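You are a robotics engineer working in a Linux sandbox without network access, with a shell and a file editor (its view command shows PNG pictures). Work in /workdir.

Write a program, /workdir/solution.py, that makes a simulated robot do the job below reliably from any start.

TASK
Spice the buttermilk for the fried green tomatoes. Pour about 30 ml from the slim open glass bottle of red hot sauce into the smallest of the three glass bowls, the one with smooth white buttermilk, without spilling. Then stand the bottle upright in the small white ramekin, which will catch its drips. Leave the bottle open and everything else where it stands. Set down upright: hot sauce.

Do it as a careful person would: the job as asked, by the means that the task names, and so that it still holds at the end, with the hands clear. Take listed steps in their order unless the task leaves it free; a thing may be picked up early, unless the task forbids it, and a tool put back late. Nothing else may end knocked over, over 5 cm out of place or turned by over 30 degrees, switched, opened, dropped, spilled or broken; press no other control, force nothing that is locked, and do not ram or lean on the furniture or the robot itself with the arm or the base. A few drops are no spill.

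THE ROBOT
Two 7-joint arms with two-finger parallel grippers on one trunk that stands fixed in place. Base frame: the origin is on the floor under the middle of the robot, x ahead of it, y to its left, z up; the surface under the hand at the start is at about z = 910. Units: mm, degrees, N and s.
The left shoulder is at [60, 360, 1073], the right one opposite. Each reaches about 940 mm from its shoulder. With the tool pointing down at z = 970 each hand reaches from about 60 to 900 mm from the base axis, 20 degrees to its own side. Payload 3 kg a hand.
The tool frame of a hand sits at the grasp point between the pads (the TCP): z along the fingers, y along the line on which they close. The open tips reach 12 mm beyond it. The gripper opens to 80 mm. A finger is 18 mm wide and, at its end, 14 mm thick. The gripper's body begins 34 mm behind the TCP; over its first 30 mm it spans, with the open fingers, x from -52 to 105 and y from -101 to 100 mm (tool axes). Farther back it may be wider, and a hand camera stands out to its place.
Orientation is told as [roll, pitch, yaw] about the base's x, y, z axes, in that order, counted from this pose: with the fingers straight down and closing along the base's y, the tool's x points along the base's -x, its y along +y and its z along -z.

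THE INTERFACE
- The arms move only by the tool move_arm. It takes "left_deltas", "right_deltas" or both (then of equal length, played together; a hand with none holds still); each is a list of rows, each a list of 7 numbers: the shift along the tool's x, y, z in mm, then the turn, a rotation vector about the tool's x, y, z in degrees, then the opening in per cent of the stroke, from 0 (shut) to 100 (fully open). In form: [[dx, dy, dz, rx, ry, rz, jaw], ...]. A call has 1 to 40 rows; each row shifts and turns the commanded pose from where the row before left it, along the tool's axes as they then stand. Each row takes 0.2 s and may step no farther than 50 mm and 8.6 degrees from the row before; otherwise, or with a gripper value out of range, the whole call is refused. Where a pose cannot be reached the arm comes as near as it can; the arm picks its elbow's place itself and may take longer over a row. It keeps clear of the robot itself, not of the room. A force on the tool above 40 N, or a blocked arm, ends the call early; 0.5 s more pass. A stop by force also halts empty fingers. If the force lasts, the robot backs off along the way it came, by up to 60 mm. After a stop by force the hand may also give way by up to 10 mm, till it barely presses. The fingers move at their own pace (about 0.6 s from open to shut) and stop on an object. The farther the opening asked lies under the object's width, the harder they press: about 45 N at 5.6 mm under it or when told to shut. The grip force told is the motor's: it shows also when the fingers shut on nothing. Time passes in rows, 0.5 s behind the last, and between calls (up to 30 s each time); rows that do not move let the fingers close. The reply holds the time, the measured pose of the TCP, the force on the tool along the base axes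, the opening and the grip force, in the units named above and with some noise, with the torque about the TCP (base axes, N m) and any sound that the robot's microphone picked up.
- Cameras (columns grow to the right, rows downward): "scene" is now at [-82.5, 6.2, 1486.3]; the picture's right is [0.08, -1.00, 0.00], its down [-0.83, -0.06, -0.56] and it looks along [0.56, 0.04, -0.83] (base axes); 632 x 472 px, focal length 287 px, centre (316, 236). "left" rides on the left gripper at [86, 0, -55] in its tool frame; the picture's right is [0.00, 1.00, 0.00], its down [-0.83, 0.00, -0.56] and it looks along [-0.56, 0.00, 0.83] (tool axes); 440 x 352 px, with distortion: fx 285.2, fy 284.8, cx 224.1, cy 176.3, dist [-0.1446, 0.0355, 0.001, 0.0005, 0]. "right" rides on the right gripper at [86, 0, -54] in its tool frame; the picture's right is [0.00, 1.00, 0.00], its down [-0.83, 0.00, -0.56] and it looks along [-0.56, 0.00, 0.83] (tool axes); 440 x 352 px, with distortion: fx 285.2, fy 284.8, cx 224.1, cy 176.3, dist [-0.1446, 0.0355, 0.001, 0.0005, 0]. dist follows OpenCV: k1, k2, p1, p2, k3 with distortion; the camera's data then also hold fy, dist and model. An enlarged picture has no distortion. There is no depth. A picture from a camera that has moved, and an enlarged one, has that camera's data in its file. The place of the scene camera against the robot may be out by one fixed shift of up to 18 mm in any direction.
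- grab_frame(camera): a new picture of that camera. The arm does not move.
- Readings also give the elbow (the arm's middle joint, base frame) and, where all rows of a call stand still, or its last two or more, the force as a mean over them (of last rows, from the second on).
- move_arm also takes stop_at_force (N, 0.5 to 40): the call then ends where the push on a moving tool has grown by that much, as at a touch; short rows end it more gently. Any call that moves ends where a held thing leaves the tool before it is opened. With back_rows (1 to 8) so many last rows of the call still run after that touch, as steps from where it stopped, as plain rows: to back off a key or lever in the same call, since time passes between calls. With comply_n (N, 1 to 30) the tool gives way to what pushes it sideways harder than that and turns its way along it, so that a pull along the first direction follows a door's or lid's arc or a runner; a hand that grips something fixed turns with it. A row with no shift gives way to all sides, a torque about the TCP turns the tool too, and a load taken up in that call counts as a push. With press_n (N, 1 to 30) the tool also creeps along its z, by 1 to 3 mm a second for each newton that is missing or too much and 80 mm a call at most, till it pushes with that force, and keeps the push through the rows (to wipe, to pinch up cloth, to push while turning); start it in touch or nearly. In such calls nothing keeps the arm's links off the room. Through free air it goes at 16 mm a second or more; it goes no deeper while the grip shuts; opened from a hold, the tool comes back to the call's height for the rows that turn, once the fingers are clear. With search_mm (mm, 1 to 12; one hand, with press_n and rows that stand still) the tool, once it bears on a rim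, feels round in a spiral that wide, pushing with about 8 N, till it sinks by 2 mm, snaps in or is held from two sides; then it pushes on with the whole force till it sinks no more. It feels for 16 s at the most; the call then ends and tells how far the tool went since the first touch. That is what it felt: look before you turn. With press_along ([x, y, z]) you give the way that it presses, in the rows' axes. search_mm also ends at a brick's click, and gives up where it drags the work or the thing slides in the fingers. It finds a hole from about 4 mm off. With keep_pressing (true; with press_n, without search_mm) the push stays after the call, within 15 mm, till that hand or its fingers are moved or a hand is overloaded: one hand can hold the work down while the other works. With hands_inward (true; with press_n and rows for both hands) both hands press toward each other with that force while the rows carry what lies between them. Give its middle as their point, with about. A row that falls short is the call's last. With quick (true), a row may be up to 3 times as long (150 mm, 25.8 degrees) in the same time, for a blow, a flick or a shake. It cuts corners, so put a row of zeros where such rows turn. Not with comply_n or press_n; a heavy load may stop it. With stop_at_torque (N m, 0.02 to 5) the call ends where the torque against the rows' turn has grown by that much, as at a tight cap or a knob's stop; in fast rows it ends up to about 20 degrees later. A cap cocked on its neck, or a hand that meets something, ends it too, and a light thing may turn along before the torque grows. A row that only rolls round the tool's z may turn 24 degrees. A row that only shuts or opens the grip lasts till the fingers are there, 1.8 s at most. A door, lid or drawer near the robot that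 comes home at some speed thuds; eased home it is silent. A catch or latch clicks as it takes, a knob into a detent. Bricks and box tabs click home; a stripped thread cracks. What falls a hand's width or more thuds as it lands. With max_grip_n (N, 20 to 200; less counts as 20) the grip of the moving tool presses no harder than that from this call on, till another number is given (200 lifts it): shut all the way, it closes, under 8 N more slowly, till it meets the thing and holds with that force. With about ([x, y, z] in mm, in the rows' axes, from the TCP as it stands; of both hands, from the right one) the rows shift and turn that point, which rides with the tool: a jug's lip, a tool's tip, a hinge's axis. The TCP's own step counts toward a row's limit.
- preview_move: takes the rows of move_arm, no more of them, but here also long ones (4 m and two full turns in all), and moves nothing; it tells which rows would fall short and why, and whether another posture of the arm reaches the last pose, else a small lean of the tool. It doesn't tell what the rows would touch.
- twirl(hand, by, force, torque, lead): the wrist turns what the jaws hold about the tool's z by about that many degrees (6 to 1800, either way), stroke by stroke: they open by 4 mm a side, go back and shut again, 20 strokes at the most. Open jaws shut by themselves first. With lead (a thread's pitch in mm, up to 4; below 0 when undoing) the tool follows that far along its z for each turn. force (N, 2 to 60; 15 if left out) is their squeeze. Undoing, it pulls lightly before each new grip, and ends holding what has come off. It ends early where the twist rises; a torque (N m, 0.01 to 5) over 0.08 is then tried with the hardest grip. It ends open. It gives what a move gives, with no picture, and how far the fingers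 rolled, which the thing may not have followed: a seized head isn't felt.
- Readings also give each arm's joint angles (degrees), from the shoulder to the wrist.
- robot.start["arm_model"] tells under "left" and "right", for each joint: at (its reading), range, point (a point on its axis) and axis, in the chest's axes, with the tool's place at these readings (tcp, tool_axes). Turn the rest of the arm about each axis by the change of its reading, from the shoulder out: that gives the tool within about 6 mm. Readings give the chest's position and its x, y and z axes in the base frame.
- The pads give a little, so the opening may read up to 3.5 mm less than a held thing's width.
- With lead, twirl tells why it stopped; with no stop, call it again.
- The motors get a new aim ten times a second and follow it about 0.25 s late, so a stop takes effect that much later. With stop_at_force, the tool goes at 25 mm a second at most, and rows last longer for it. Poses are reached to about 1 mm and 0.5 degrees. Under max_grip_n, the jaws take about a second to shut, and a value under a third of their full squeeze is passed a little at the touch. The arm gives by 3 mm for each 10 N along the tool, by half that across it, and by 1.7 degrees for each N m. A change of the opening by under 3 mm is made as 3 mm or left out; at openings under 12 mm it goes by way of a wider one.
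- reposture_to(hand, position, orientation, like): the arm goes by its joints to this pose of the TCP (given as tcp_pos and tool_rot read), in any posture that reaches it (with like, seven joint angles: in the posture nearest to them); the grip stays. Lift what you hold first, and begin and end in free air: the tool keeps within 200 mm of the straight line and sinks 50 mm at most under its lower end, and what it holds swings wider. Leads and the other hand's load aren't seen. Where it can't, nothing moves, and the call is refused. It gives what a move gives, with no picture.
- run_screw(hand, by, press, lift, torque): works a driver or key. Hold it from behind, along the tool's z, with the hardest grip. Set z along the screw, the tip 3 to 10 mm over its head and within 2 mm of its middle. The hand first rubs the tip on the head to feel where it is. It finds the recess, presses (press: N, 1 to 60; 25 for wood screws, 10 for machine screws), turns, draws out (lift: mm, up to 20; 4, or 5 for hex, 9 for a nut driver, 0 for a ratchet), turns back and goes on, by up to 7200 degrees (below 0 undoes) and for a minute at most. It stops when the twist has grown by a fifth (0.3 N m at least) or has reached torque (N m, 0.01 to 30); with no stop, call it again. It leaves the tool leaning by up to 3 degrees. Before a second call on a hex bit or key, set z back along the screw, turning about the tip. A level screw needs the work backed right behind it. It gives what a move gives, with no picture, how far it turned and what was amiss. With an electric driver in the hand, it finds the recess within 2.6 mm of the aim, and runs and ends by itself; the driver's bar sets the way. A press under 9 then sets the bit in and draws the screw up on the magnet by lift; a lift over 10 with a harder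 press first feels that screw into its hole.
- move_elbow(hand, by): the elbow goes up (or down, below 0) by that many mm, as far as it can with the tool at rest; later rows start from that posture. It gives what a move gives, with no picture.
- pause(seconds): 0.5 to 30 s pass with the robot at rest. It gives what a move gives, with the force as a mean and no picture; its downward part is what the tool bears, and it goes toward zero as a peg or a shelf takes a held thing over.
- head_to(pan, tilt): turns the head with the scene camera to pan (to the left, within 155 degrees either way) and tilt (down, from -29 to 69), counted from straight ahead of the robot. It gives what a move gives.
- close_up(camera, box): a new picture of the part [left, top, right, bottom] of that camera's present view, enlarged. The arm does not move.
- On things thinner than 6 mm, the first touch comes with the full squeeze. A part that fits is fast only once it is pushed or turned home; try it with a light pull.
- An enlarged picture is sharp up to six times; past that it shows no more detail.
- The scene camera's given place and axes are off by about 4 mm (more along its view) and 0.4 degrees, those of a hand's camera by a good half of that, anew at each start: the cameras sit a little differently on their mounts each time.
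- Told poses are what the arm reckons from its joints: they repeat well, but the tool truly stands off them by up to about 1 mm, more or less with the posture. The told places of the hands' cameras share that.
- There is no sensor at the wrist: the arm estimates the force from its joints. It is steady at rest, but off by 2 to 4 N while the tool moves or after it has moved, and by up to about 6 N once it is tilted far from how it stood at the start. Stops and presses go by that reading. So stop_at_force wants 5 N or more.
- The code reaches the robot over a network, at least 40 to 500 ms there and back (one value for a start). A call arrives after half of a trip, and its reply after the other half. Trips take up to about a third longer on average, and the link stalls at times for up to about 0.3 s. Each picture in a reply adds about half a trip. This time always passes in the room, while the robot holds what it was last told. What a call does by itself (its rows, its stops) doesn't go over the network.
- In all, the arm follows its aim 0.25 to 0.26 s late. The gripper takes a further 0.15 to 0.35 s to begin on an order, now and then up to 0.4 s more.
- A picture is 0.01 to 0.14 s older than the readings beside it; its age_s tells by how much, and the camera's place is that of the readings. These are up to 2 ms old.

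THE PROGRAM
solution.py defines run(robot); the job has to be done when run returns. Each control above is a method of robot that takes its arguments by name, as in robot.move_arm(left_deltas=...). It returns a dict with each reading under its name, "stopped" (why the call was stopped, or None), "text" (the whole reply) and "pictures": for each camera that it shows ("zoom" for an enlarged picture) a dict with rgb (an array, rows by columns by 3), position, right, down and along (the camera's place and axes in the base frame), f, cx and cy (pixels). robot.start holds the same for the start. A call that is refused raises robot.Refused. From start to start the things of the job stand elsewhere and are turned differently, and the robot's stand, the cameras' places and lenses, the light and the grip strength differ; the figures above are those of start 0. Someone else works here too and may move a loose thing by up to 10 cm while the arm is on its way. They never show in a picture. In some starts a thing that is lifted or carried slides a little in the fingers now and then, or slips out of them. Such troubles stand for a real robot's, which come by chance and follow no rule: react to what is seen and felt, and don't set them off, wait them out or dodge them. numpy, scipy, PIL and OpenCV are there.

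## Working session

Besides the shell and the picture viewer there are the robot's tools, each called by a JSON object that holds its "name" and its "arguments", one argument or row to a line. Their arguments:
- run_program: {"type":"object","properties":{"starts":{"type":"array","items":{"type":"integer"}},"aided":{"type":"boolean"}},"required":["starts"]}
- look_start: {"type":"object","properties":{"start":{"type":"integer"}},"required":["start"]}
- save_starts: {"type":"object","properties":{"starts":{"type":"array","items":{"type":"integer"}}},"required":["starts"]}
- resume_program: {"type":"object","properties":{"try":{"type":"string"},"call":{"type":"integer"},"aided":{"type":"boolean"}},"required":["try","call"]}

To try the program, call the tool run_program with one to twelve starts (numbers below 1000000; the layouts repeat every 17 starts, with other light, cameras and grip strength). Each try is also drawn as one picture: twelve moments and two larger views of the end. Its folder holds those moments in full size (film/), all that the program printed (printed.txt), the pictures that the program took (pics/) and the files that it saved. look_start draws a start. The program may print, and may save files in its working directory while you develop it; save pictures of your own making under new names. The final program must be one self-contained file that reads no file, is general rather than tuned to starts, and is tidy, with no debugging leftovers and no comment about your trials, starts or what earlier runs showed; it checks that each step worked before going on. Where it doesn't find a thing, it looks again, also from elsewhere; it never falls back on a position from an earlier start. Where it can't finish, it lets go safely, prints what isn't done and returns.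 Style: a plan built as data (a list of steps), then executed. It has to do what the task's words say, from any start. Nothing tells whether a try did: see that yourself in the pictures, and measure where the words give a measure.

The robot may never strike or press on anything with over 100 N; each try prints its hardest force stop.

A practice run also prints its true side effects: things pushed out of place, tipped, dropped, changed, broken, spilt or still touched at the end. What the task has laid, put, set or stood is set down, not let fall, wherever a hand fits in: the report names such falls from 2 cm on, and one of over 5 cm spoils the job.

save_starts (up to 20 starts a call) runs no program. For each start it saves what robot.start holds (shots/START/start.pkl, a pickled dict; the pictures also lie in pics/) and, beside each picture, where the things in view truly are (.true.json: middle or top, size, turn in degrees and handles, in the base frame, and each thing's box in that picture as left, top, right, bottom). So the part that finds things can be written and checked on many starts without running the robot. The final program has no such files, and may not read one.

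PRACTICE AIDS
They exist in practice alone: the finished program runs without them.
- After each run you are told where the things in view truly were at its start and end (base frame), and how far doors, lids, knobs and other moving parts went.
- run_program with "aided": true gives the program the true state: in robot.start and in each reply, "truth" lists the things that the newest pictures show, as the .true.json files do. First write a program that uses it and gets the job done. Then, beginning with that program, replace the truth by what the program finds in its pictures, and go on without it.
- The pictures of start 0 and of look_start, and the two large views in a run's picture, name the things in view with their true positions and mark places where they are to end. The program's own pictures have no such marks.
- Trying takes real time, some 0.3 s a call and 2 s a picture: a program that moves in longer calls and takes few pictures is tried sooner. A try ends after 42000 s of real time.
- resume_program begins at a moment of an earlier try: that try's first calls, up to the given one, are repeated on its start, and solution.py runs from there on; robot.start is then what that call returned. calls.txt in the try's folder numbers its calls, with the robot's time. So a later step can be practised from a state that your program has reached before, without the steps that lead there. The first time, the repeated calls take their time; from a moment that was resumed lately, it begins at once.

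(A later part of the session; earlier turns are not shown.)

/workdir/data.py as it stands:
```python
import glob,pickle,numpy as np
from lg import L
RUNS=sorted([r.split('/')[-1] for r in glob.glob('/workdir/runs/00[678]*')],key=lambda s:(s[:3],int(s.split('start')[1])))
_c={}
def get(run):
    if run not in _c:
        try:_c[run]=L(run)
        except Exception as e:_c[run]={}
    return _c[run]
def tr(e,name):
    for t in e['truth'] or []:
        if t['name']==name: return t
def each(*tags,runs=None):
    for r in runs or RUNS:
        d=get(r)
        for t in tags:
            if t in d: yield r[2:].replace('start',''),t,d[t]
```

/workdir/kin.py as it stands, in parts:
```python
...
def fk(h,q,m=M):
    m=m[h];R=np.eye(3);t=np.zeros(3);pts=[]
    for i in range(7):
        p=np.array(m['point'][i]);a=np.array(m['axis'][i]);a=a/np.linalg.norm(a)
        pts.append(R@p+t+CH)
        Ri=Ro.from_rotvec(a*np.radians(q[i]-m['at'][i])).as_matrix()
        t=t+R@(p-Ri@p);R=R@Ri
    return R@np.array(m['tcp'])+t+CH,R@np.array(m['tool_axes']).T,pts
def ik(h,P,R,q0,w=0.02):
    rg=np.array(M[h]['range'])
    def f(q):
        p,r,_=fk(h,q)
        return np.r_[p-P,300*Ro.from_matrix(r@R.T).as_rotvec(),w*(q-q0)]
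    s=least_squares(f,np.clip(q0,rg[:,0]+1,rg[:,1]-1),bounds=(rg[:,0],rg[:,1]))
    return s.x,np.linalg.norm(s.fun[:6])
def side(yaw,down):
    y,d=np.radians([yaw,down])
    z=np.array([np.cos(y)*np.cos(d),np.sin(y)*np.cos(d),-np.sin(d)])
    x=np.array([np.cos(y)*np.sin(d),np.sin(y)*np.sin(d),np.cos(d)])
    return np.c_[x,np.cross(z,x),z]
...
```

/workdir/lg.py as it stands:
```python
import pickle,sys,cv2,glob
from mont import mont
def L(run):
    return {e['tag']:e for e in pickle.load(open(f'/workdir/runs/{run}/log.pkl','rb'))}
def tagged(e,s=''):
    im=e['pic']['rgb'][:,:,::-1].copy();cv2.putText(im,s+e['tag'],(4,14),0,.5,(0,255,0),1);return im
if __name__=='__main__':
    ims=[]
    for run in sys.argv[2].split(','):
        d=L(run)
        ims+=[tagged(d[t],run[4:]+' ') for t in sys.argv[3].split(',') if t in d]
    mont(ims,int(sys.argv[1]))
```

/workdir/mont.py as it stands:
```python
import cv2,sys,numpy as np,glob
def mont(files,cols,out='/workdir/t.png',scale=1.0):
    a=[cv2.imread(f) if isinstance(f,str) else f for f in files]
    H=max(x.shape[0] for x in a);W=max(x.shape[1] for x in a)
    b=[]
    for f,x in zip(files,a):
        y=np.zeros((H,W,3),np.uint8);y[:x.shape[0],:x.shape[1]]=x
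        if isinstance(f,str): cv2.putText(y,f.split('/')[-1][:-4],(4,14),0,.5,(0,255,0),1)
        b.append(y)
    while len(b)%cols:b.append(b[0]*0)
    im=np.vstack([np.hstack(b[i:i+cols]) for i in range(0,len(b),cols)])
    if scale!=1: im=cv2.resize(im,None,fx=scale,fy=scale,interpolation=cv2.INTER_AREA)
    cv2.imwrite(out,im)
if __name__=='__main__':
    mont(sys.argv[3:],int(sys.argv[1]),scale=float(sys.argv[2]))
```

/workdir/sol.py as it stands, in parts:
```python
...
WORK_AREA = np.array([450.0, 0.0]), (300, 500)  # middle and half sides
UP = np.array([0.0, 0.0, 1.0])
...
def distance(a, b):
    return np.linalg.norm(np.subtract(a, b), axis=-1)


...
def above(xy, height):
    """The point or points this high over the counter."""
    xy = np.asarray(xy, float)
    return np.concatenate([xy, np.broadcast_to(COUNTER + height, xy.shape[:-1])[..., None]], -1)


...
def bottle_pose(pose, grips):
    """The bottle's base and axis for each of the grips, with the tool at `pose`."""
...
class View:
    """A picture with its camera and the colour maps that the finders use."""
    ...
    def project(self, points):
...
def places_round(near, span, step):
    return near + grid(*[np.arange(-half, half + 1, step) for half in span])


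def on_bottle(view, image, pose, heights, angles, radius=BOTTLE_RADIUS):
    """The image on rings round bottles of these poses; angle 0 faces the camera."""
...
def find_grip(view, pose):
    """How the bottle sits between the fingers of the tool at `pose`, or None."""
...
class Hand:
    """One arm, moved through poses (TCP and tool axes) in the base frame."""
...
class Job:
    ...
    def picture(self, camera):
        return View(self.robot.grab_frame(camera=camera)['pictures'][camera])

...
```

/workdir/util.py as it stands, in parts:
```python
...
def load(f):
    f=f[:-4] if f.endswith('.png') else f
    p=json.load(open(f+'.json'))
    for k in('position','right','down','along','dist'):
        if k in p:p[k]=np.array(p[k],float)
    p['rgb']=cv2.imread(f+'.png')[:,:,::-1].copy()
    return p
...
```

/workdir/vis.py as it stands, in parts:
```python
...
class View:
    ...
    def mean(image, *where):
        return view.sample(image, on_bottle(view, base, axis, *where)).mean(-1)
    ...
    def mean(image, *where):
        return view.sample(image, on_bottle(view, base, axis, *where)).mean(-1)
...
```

{"name": "run_program", "arguments": {
  "starts": [12,9]
}}

```text
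start 12: the program ran to its end; ended at 117 s after 61 calls; force stops 0; side effects: none; picture: runs/009_start12/film.png
truly, at the start (base frame, mm): hot sauce bottle middle [332.0, 175.0, 995.0], turned 128.0 degrees; buttermilk bowl middle [428.0, 71.0, 949.0], turned 90.0 degrees; sauce bowl middle [356.0, -116.0, 933.0], turned -84.0 degrees; dial thermometer middle [357.0, 559.0, 1029.0], turned -11.0 degrees; green tomato slice middle [594.0, 290.0, 920.0], turned 90.0 degrees; flour bowl middle [540.0, -150.0, 963.0], turned 90.0 degrees; crumb bowl middle [429.0, 266.0, 956.0], turned 90.0 degrees; green tomato slice middle [700.0, 291.0, 920.0], turned -82.0 degrees; green tomato slice middle [584.0, 215.0, 921.0], turned 137.0 degrees; glass lid middle [430.0, 637.0, 1093.0], turned 71.0 degrees; salt jar cap middle [342.0, -305.0, 969.0], turned 102.0 degrees; green tomato slice middle [707.0, 206.0, 920.0], turned -35.0 degrees; baking tray middle [659.0, 176.0, 922.0], turned 88.0 degrees; paper towel middle [659.0, 177.0, 914.0], its own corners [[766.0, -2.0, 915.0], [776.0, 350.0, 914.0], [552.0, 356.0, 914.0], [542.0, 4.0, 914.0]], 100% lying open; green tomato slice middle [587.0, 143.0, 920.0], turned -176.0 degrees; hot sauce cap middle [330.0, -210.0, 917.0], turned 90.0 degrees
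truly, at the end (base frame, mm): hot sauce bottle middle [331.0, 174.0, 995.0], turned 129.0 degrees; buttermilk bowl middle [428.0, 71.0, 949.0], turned 90.0 degrees; sauce bowl middle [356.0, -116.0, 933.0], turned -84.0 degrees; crumb bowl middle [429.0, 266.0, 956.0], turned 90.0 degrees; flour bowl middle [540.0, -150.0, 963.0], turned 90.0 degrees; dial thermometer middle [357.0, 559.0, 1029.0], turned -11.0 degrees; green tomato slice middle [587.0, 143.0, 920.0], turned -176.0 degrees; green tomato slice middle [584.0, 215.0, 921.0], turned 137.0 degrees; salt jar cap middle [342.0, -305.0, 969.0], turned 102.0 degrees; green tomato slice middle [597.0, 57.0, 920.0], turned -129.0 degrees; hot sauce cap middle [330.0, -210.0, 917.0], turned 90.0 degrees; green tomato slice middle [594.0, 290.0, 920.0], turned 90.0 degrees; teaspoon middle [715.0, -70.0, 917.0], turned 176.0 degrees; salt jar middle [342.0, -305.0, 942.0], turned 102.0 degrees
Stopped: the level of the sauce is not to be seen. About 10 ml are poured.
Not done: pour 30 ml into the buttermilk; stand the bottle in the ramekin; take the hand away; see that the bottle stands upright in the ramekin.

start 9: the program ran to its end; ended at 87 s after 54 calls; force stops 0; side effects: none; picture: runs/009_start9/film.png
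truly, at the start (base frame, mm): hot sauce bottle middle [332.0, 125.0, 995.0], turned 128.0 degrees; buttermilk bowl middle [428.0, 21.0, 949.0], turned 90.0 degrees; sauce bowl middle [331.0, -155.0, 933.0], turned 48.0 degrees; crumb bowl middle [429.0, 216.0, 956.0], turned 90.0 degrees; green tomato slice middle [594.0, 240.0, 920.0], turned 90.0 degrees; green tomato slice middle [584.0, 165.0, 921.0], turned 137.0 degrees; dial thermometer middle [357.0, 509.0, 1029.0], turned -11.0 degrees; flour bowl middle [540.0, -200.0, 963.0], turned 90.0 degrees; green tomato slice middle [587.0, 93.0, 920.0], turned -176.0 degrees; green tomato slice middle [700.0, 241.0, 920.0], turned -82.0 degrees; baking tray middle [659.0, 126.0, 922.0], turned 88.0 degrees; paper towel middle [659.0, 127.0, 914.0], its own corners [[766.0, -52.0, 915.0], [776.0, 300.0, 914.0], [552.0, 306.0, 914.0], [542.0, -46.0, 914.0]], 100% lying open; green tomato slice middle [707.0, 156.0, 920.0], turned -35.0 degrees; green tomato slice middle [696.0, 76.0, 920.0], turned 12.0 degrees; green tomato slice middle [597.0, 7.0, 920.0], turned -129.0 degrees; salt jar cap middle [342.0, -355.0, 969.0], turned 102.0 degrees
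truly, at the end (base frame, mm): hot sauce bottle middle [328.0, -147.0, 1003.0], turned 97.0 degrees; buttermilk bowl middle [428.0, 20.0, 949.0], turned 90.0 degrees; sauce bowl middle [331.0, -155.0, 933.0], turned 48.0 degrees; hot sauce cap middle [330.0, -260.0, 917.0], turned 90.0 degrees; salt jar cap middle [342.0, -355.0, 969.0], turned 102.0 degrees; salt jar middle [342.0, -355.0, 942.0], turned 102.0 degrees; flour bowl middle [540.0, -200.0, 963.0], turned 90.0 degrees; green tomato slice middle [597.0, 7.0, 920.0], turned -129.0 degrees; crumb bowl middle [429.0, 216.0, 956.0], turned 90.0 degrees
Done: about 29 ml poured, and the bottle stands in the ramekin.
```

```bash
cd /workdir && cut -c1-200 runs/009_start12/log.txt | sed -n 1,200p; cat > rp.py <<'E'
import pickle,sys,cv2,numpy as np
from mont import mont
def R(run): return pickle.load(open(f'/workdir/runs/{run}/log.pkl','rb'))
def pic(e): return list(e[2]['pictures'].values())[0]
if __name__=='__main__':
    L=R(sys.argv[2]);ims=[]
    idx=[int(a) for a in sys.argv[3].split(',')] if len(sys.argv)>3 else [i for i,e in enumerate(L) if e[2].get('pictures')]
    for i in idx:
        im=pic(L[i])['rgb'][...,::-1].copy()
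        if im.shape[1]>440: im=cv2.resize(im,(440,329))
        cv2.putText(im,str(i),(4,14),0,.5,(0,255,0),1);ims.append(im)
    mont(ims,int(sys.argv[1]))
E
python3 -c "
from rp import *
L=R('009_start12')
for n in ('grab_frame','close_up','preview_move'): print(n,[list(e[2]) for e in L if e[0]==n][0])"
```

```text
0 head_to {'pan': 0, 'tilt': 50}
1 grab_frame {'camera': 'scene'}
     find_bowl ['buttermilk'] -> [448.5  80.8]
     find_bowl ['crumbs'] -> [452.  284.2]
2 move_arm 6.2 right 16 [487.8, -96.7, 1306.0] [0.1, -2.9, 125.3] w 80.0 0.2 F [0.1, 2.2, 0.0] 
3 grab_frame {'camera': 'right'}
4 close_up {'camera': 'right', 'box': [87, 81, 276, 233]}
     find_bowl ['buttermilk'] -> [434.5  73.8]
5 close_up {'camera': 'right', 'box': [56, 167, 204, 285]}
     find_bowl ['crumbs'] -> [434.2 267.8]
6 grab_frame {'camera': 'right'}
     find_ramekin [] -> [ 360.8 -114.5]
7 close_up {'camera': 'right', 'box': [222, 28, 387, 160]}
     find_ramekin [] -> [ 361. -115.]
8 grab_frame {'camera': 'right'}
     find_bottle [] -> [334.2 180.2]
9 close_up {'camera': 'right', 'box': [144, 170, 271, 271]}
     find_bottle [] -> [335.5 178.5]
10 reposture_to 13.4 left 0 [243.3, 144.9, 1150.3] [-1.0, 79.9, -161.2] w 80.0 0.0 F [-2.0, 0.8, 2.9] 
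11 close_up {'camera': 'right', 'box': [143, 169, 271, 271]}
     find_bottle [] -> [335.2 178.8]
12 preview_move every row is in reach
     clear_yaw [20] -> 20
13 move_arm 17.0 left 8 [243.5, 144.7, 989.2] [1.1, 80.2, -158.6] w 61.0 0.0 F [-3.9, 2.8, 4.5] 
14 grab_frame {'camera': 'left'}
     find_bottle [] -> [331.5 173.8]
15 move_arm 19.3 left 5 [285.6, 158.0, 980.3] [0.3, 80.1, -159.8] w 61.0 0.0 F [-2.2, 1.0, 3.4] 
16 grab_frame {'camera': 'left'}
     find_bottle [] -> None
17 move_arm 21.8 left 6 [229.7, 137.7, 980.7] [0.2, 80.1, -160.0] w 61.0 0.1 F [-2.2, -1.5, 2.5] 
18 close_up {'camera': 'right', 'box': [143, 169, 271, 271]}
     find_bottle [] -> [335.2 178.8]
19 preview_move every row is in reach
     clear_yaw [20] -> 20
20 move_arm 26.1 left 13 [242.5, 145.0, 989.3] [0.4, 80.0, -159.6] w 61.0 0.0 F [-3.0, 0.0, 1.5] 
21 grab_frame {'camera': 'left'}
     find_bottle [] -> [332.  173.8]
22 move_arm 28.4 left 5 [286.9, 157.6, 979.6] [0.0, 79.8, -160.0] w 61.0 0.1 F [-3.8, 0.0, 3.6] 
23 grab_frame {'camera': 'left'}
     find_bottle [] -> [331.8 174. ]
24 move_arm 30.9 left 6 [333.4, 173.8, 980.8] [0.0, 79.8, -160.1] w 61.0 0.1 F [-4.1, 1.2, 2.5] 
25 close_up {'camera': 'right', 'box': [147, 175, 271, 274]}
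     find_grip [] -> [66.9  4.4 -0.5]
26 move_arm 33.5 left 3 [333.2, 173.9, 980.6] [0.4, 79.8, -159.7] w 39.0 35.3 F [-4.2, 1.8, 2.5] 
27 move_arm 37.7 left 17 [332.4, 173.6, 1082.4] [0.3, 79.8, -159.8] w 39.0 36.0 F [-2.9, -0.7, 0.3] 
28 close_up {'camera': 'right', 'box': [96, 82, 286, 234]}
     find_bowl ['buttermilk'] -> [434.5  73.8]
29 move_arm 40.1 left 6 [326.5, 73.2, 1081.4] [-2.0, 80.0, 178.3] w 39.0 36.0 F [-3.3, 2.2, 0.5] 
30 pause 42.0 left 0 [326.6, 73.6, 1081.4] [-2.0, 80.0, 178.4] w 39.0 36.0 F [-3.2, 2.1, 0.6] 
31 close_up {'camera': 'right', 'box': [168, 174, 328, 303]}
     find_grip [] -> [68.2  3.8 -1.5]
     find_level [] -> 89.25
     measure_sauce [] -> 93.74214027009852 Grip(height=np.float64(71.3125), out=np.float64(-2.5625), lean=np.float64(-1.5)) terr 0.00
32 move_arm 46.3 left 15 [332.2, 73.1, 1031.7] [0.2, 1.3, 179.8] w 39.0 36.3 F [0.2, 1.0, -3.6] 
33 close_up {'camera': 'right', 'box': [96, 82, 286, 234]}
     find_bowl ['buttermilk'] -> [434.5  73.8]
34 move_arm 55.4 left 39 [332.6, 74.1, 1031.3] [-0.2, 0.9, -179.9] w 39.0 36.2 F [-2.6, -1.0, -3.3] 
35 move_arm 59.0 left 14 [327.7, 73.8, 1083.8] [1.3, 80.2, -179.1] w 39.0 35.5 F [-3.1, -0.4, -0.7] 
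     pour_at [86.9032672822901, 93.74214027009852] -> True
36 close_up {'camera': 'right', 'box': [96, 82, 286, 234]}
     find_bowl ['buttermilk'] -> [435.2  73. ]
37 move_arm 60.5 left 1 [327.6, 73.5, 1083.1] [1.1, 80.1, -178.7] w 39.0 36.1 F [-2.8, -1.3, -0.8] 
38 pause 62.3 left 0 [327.7, 73.5, 1082.8] [1.0, 80.1, -178.8] w 39.0 35.8 F [-2.6, -0.9, -1.3] 
39 close_up {'camera': 'right', 'box': [167, 174, 328, 303]}
     find_grip [] -> [68.1  3.6 -1.5]
     find_level [] -> 79.75
     measure_sauce [] -> 83.41691902295723 Grip(height=np.float64(71.125), out=np.float64(-2.75), lean=np.float64(-1.5)) terr 0.00
40 move_arm 66.6 left 15 [332.1, 72.5, 1029.7] [0.1, -0.7, -179.7] w 39.0 36.1 F [-1.5, 0.2, 1.1] 
41 close_up {'camera': 'right', 'box': [96, 82, 286, 234]}
     find_bowl ['buttermilk'] -> [435.2  73.8]
42 move_arm 75.7 left 39 [332.2, 73.6, 1029.2] [-0.5, -0.1, 179.8] w 39.0 36.1 F [0.6, 1.2, -0.2] 
43 move_arm 79.3 left 14 [327.6, 72.4, 1083.5] [0.0, 79.8, 179.9] w 39.0 36.2 F [-2.0, 1.2, 0.6] 
     pour_at [89.20322438488031, 83.41691902295723] -> True
44 close_up {'camera': 'right', 'box': [96, 82, 286, 234]}
     find_bowl ['buttermilk'] -> [435.2  73. ]
45 move_arm 80.8 left 1 [328.9, 74.3, 1083.2] [0.1, 79.7, -180.0] w 39.0 36.0 F [-2.8, -0.3, -1.4] 
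46 pause 82.6 left 0 [328.6, 74.0, 1082.7] [0.1, 79.7, 179.9] w 39.0 36.4 F [-3.1, -1.4, -1.0] 
47 close_up {'camera': 'right', 'box': [166, 174, 327, 303]}
     find_grip [] -> [68.4  3.4 -1.8]
     find_level [] -> None
48 move_arm 84.6 left 3 [328.1, 23.3, 1083.6] [0.4, 80.2, -179.3] w 39.0 35.7 F [-3.3, 1.5, -0.3] 
49 pause 86.4 left 0 [328.1, 22.1, 1083.2] [0.3, 80.2, -179.4] w 39.0 36.4 F [-3.9, 1.2, 1.8] 
50 close_up {'camera': 'right', 'box': [184, 149, 357, 287]}
     find_grip [] -> [68.1  3.8 -2.2]
     find_level [] -> None
51 move_arm 88.3 left 3 [327.8, 47.9, 1123.1] [0.0, 80.1, -179.6] w 39.0 36.2 F [-4.6, -0.6, 0.5] 
52 pause 90.1 left 0 [327.7, 48.3, 1122.9] [0.1, 80.2, 179.9] w 39.0 36.2 F [-5.0, -0.1, 2.0] 
53 close_up {'camera': 'right', 'box': [172, 181, 350, 323]}
     find_grip [] -> [68.4  3.6 -1.8]
     find_level [] -> None
54 move_arm 93.6 left 11 [333.6, 175.2, 1143.6] [0.1, 79.8, -159.6] w 39.0 35.7 F [-2.6, -1.1, -0.9] 
55 move_arm 102.4 left 40 [332.8, 174.7, 1046.2] [0.0, 79.8, -159.7] w 39.0 36.0 F [-4.4, -0.9, 1.2] 
56 move_arm 109.0 left 31 [331.7, 174.7, 980.6] [0.1, 79.8, -159.7] w 39.0 35.6 F [-4.6, -1.8, 4.2] stopped in row 29 (left hand): the force on the tool changed by as much as was asked; the commanded 
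57 move_arm 110.3 left 6 [331.6, 174.9, 980.6] [0.1, 79.8, -159.6] w 39.0 36.0 F [-3.7, -2.1, 3.7] stopped in row 3 (left hand): the force on the tool changed by as much as was asked; the commanded po
58 move_arm 112.1 left 3 [331.6, 174.8, 980.6] [-0.1, 79.8, -159.8] w 61.0 0.2 F [-3.6, -2.4, 3.9] 
59 move_arm 114.2 left 6 [266.0, 150.8, 979.9] [0.1, 79.8, -159.6] w 61.0 0.0 F [-0.4, -0.3, 2.5] 
60 move_arm 116.8 left 9 [256.4, 147.3, 1150.3] [-0.1, 79.7, -159.8] w 61.0 0.1 F [-2.2, -1.0, 2.1] 
grab_frame ['stopped', 'text', 'taken', 'pictures']
close_up ['stopped', 'text', '2.20 times; it has an f, cx and cy of its own', 'pictures']
preview_move ['stopped', 'text', 'every row is in reach', 'pictures']
```

```bash
cd /workdir && python3 rp.py 4 009_start12 16,23,33,39,47,50,53,44; grep -E "measure|pour_at|stopped|find_grip|None" runs/009_start9/log.txt | cut -c1-180
```

```text
     find_grip [] -> [66.2 -1.1  2. ]
     find_grip [] -> [62.9  2.5  0.2]
     measure_sauce [] -> 101.34983294372249 Grip(height=np.float64(66.6875), out=np.float64(1.625), lean=np.float64(0.25)) terr 0.00
     pour_at [86.00890160027477, 101.34983294372249] -> True
     find_grip [] -> [62.7  2.7  0.5]
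     measure_sauce [] -> 86.40579885765602 Grip(height=np.float64(66.5), out=np.float64(1.8125), lean=np.float64(0.5)) terr 0.00
     pour_at [87.78814840620105, 86.40579885765602] -> True
     find_grip [] -> [62.5  2.5  0.5]
     measure_sauce [] -> 72.276548729989 Grip(height=np.float64(66.3125), out=np.float64(1.625), lean=np.float64(0.5)) terr 0.61
     find_grip [] -> [62.4  2.2  0.2]
48 move_arm 80.2 left 33 [329.7, -147.4, 987.6] [1.7, 80.3, 169.8] w 38.9 40.4 F [-4.1, 0.3, -0.4] stopped in row 31 (left hand): the force on the tool changed by as much as was as
```

View /workdir/t.png

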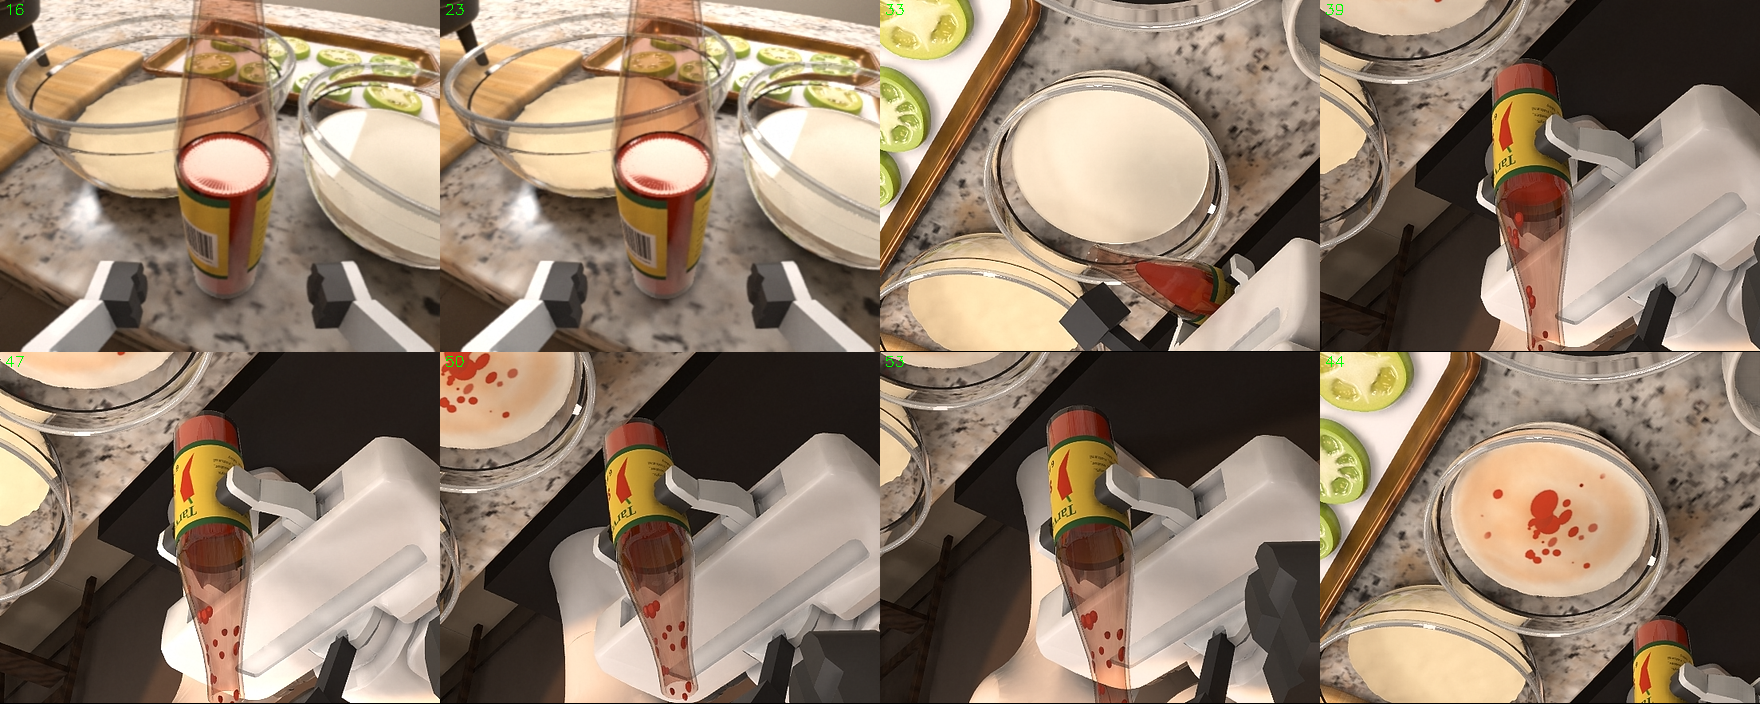

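```bash
cd /workdir && python3 - <<'E'
from rp import *
from sol import *
ims=[];im2=[]
for run,idx in (('009_start12',(39,47,50,53)),('009_start9',None)):
  L=R(run)
  if idx is None: idx=[i+1 for i,e in enumerate(L) if e[0]=='pause'][1:3]
  for i in idx:
    v=View(pic(L[i]));h=Hand.__new__(Hand);h.side='left';h.reading=L[i-1][2]
    g=find_grip(v,h.pose);b,a=bottle_pose(h.pose,g)
    u,w=v.project(b+a*88);u,w=int(u[0]),int(w[0])
    c=pic(L[i])['rgb'][w-55:w+55,u-55:u+55].astype(np.float32)
    ims.append(cv2.resize(np.clip(c*2.2,0,255).astype(np.uint8)[...,::-1],None,fx=3,fy=3,interpolation=cv2.INTER_CUBIC))
    rg=(v.light[...,0]-v.light[...,1])[w-55:w+55,u-55:u+55]
    im2.append(cv2.applyColorMap(cv2.resize(np.clip(rg*170,0,255).astype(np.uint8),None,fx=3,fy=3,interpolation=cv2.INTER_CUBIC),cv2.COLORMAP_JET))
mont(ims+im2,6)
E
```

```text
(no output)
```

View /workdir/t.png

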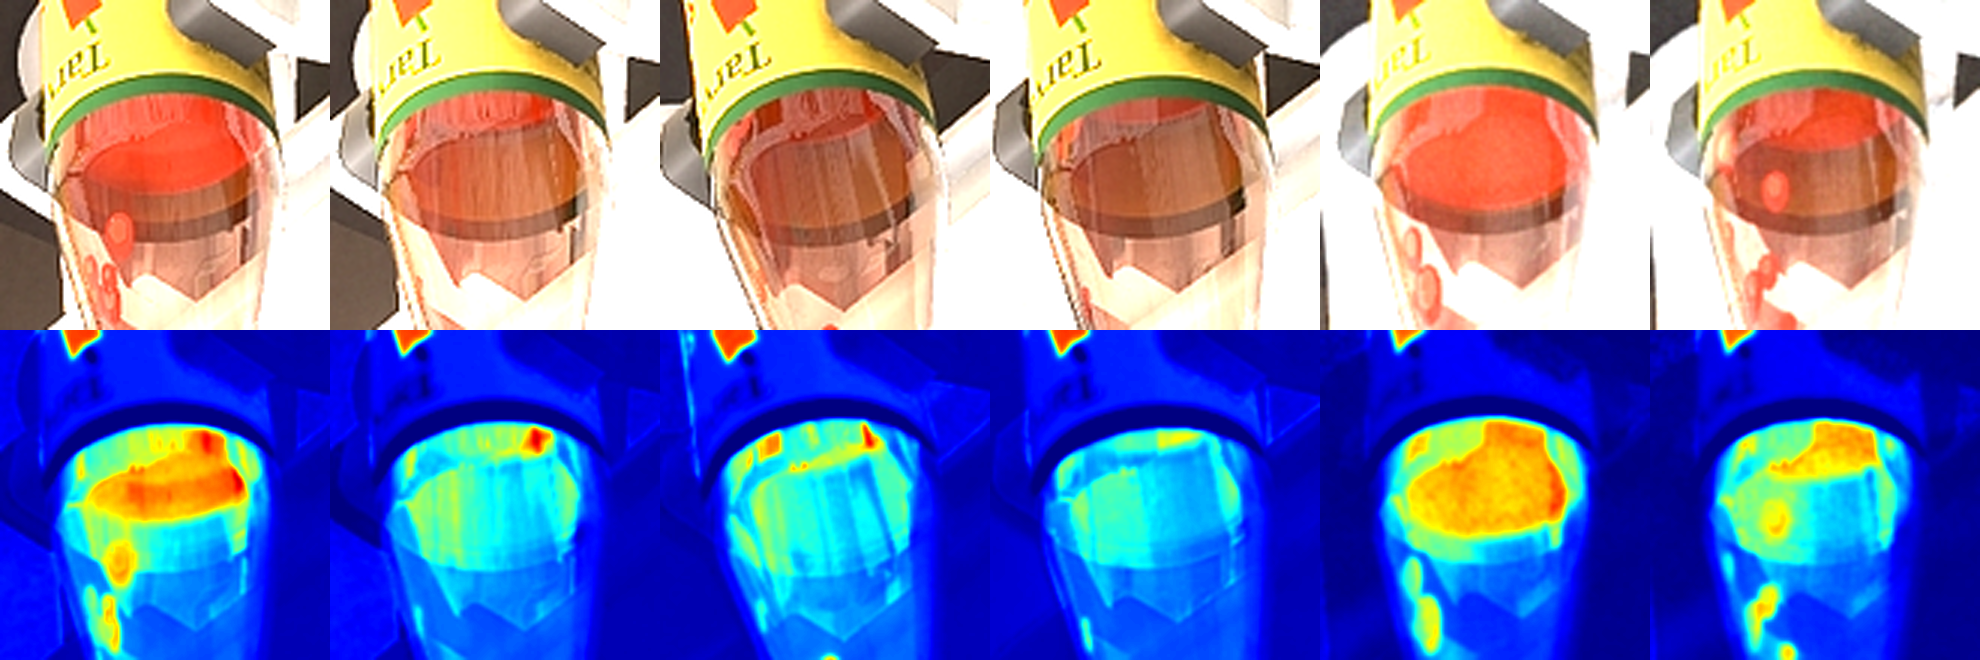

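```bash
cd /workdir && cat > t5.py <<'E'
from data import *
from sol import *
import rp
np.set_printoptions(precision=2,suppress=True,linewidth=220)
def parts(view,pose):
    label = on_bottle(view, view.is_yellow, pose, (37, 47, 57, 67, 77), (-60, -35, -12, 12, 35, 60)).mean(1)
    sauce = on_bottle(view, view.is_red, pose, (10, 18, 93, 99), (-55,-25, 0, 25,55)).mean(1)
    beside = on_bottle(view, view.is_yellow + view.is_red, pose, (15, 40, 57, 75, 95), (-90, 90), 29).mean(1)
    return np.c_[label,sauce,beside]
def sc(p): return p[:,0]*(0.5+np.minimum(p[:,1],.5))*(1-p[:,2])
G=places_round(*WORK_AREA,5)
for tag,fl in (('obs0',0),('pre1',0),('pre2',0),('end',8)):
    T=[];F=[]
    for n,t,e in each(tag,runs=RUNS[2:]):
        b=tr(e,'hot sauce bottle')
        if not b or n=='7_3': continue
        v=View(e['pic']);p=parts(v,(above(G,fl),UP));s=sc(p);near=distance(G,b['centre'][:2])<45
        i=np.argmax(np.where(near,s,-1));j=np.argmax(np.where(near,-1,s));T.append([*p[i],s[i]]);F.append([*p[j],s[j]])
    T,F=np.array(T),np.array(F)
    print(tag,'true min',T.min(0),'max',T.max(0),'false worst',F[np.argmax(F[:,3])],np.sort(F[:,3])[-4:])
L=rp.R('009_start12')
for i in (16,23):
    v=View(rp.pic(L[i]));p=parts(v,(above([332,174.],0),UP));print(p,sc(p))
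E
python3 t5.py; python3 - <<'E'
import pickle,numpy as np
from kin import *
np.set_printoptions(precision=0,suppress=True,linewidth=200)
for s in range(17):
    S=pickle.load(open(f'/workdir/shots/{s}/start.pkl','rb'));q0=np.array(S['left_joint angles']);m=S['arm_model']
    out=[]
    for z in (1150,1200):
      lo=9e9
      for b in ((282,75),(282,175),(382,75),(382,175)):
        q1,e=ik('left',np.array([b[0]-94,b[1]-34,z]),side(20,10),np.array([75,-15,0,150,-75,85,-35.]))
        for a in np.linspace(0,1,21):
            P,R,_=fk('left',q0+(q1-q0)*a,m)
            C=P+np.array([[x,y,zz] for x in(-22,22) for y in(-101,101) for zz in(-34,-100)]+[[0,54,12],[0,-54,12],[105,0,-50]])@R.T
            lo=min(lo,C[:,2].min())
      out.append(round(lo))
    print(s,np.array(S['left_tcp_pos']),np.array(S['right_tcp_pos']),out,end=' | ')
E
```

```text
obs0 true min [0.76 0.39 0.   0.67] max [0.94 0.45 0.   0.88] false worst [0.38 0.35 0.   0.32] [0.23 0.26 0.28 0.32]
pre1 true min [0.5  0.46 0.   0.48] max [0.59 0.66 0.02 0.59] false worst [0.35 0.34 0.02 0.29] [0.27 0.28 0.28 0.29]
pre2 true min [0.43 0.09 0.   0.35] max [0.61 0.42 0.   0.56] false worst [0.45 0.46 0.16 0.36] [0.26 0.27 0.3  0.36]
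end true min [0.62 0.23 0.   0.52] max [0.91 0.48 0.   0.83] false worst [0.38 0.   0.   0.19] [0.16 0.17 0.18 0.19]
[[0.41 0.05 0.  ]] [0.22]
[[0.47 0.04 0.  ]] [0.25]
0 [ 495.  202. 1322.] [ 528. -206. 1238.] [1130, 1172] | 1 [ 537.  276. 1226.] [ 477.  -87. 1245.] [1111, 1141] | 2 [ 490.  337. 1293.] [ 622. -183. 1226.] [1130, 1169] | 3 [ 566.  306. 1271.] [ 550. -205. 1294.] [1125, 1163] | 4 [ 598.  142. 1260.] [ 467. -275. 1278.] [1122, 1160] | 5 [ 569.   92. 1279.] [ 450. -314. 1314.] [1124, 1164] | 6 [ 460.  231. 1262.] [ 529. -223. 1326.] [1119, 1155] | 7 [ 471.  296. 1250.] [ 467. -133. 1256.] [1119, 1153] | 8 [ 469.  124. 1310.] [ 438. -208. 1328.] [1126, 1166] | 9 [ 542.  229. 1223.] [ 461. -152. 1276.] [1109, 1140] | 10 [ 598.  307. 1267.] [ 474. -103. 1276.] [1126, 1165] | 11 [ 612.  277. 1285.] [ 513. -224. 1285.] [1129, 1171] | 12 [ 592.  343. 1271.] [ 464. -142. 1305.] [1128, 1167] | 13 [ 506.  187. 1300.] [ 610. -319. 1261.] [1126, 1166] | 14 [ 495.  324. 1264.] [ 466. -133. 1288.] [1123, 1160] | 15 [ 528.  151. 1249.] [ 593. -306. 1298.] [1114, 1150] | 16 [ 458.  332. 1231.] [ 461. -150. 1284.] [1115, 1146] | 
```

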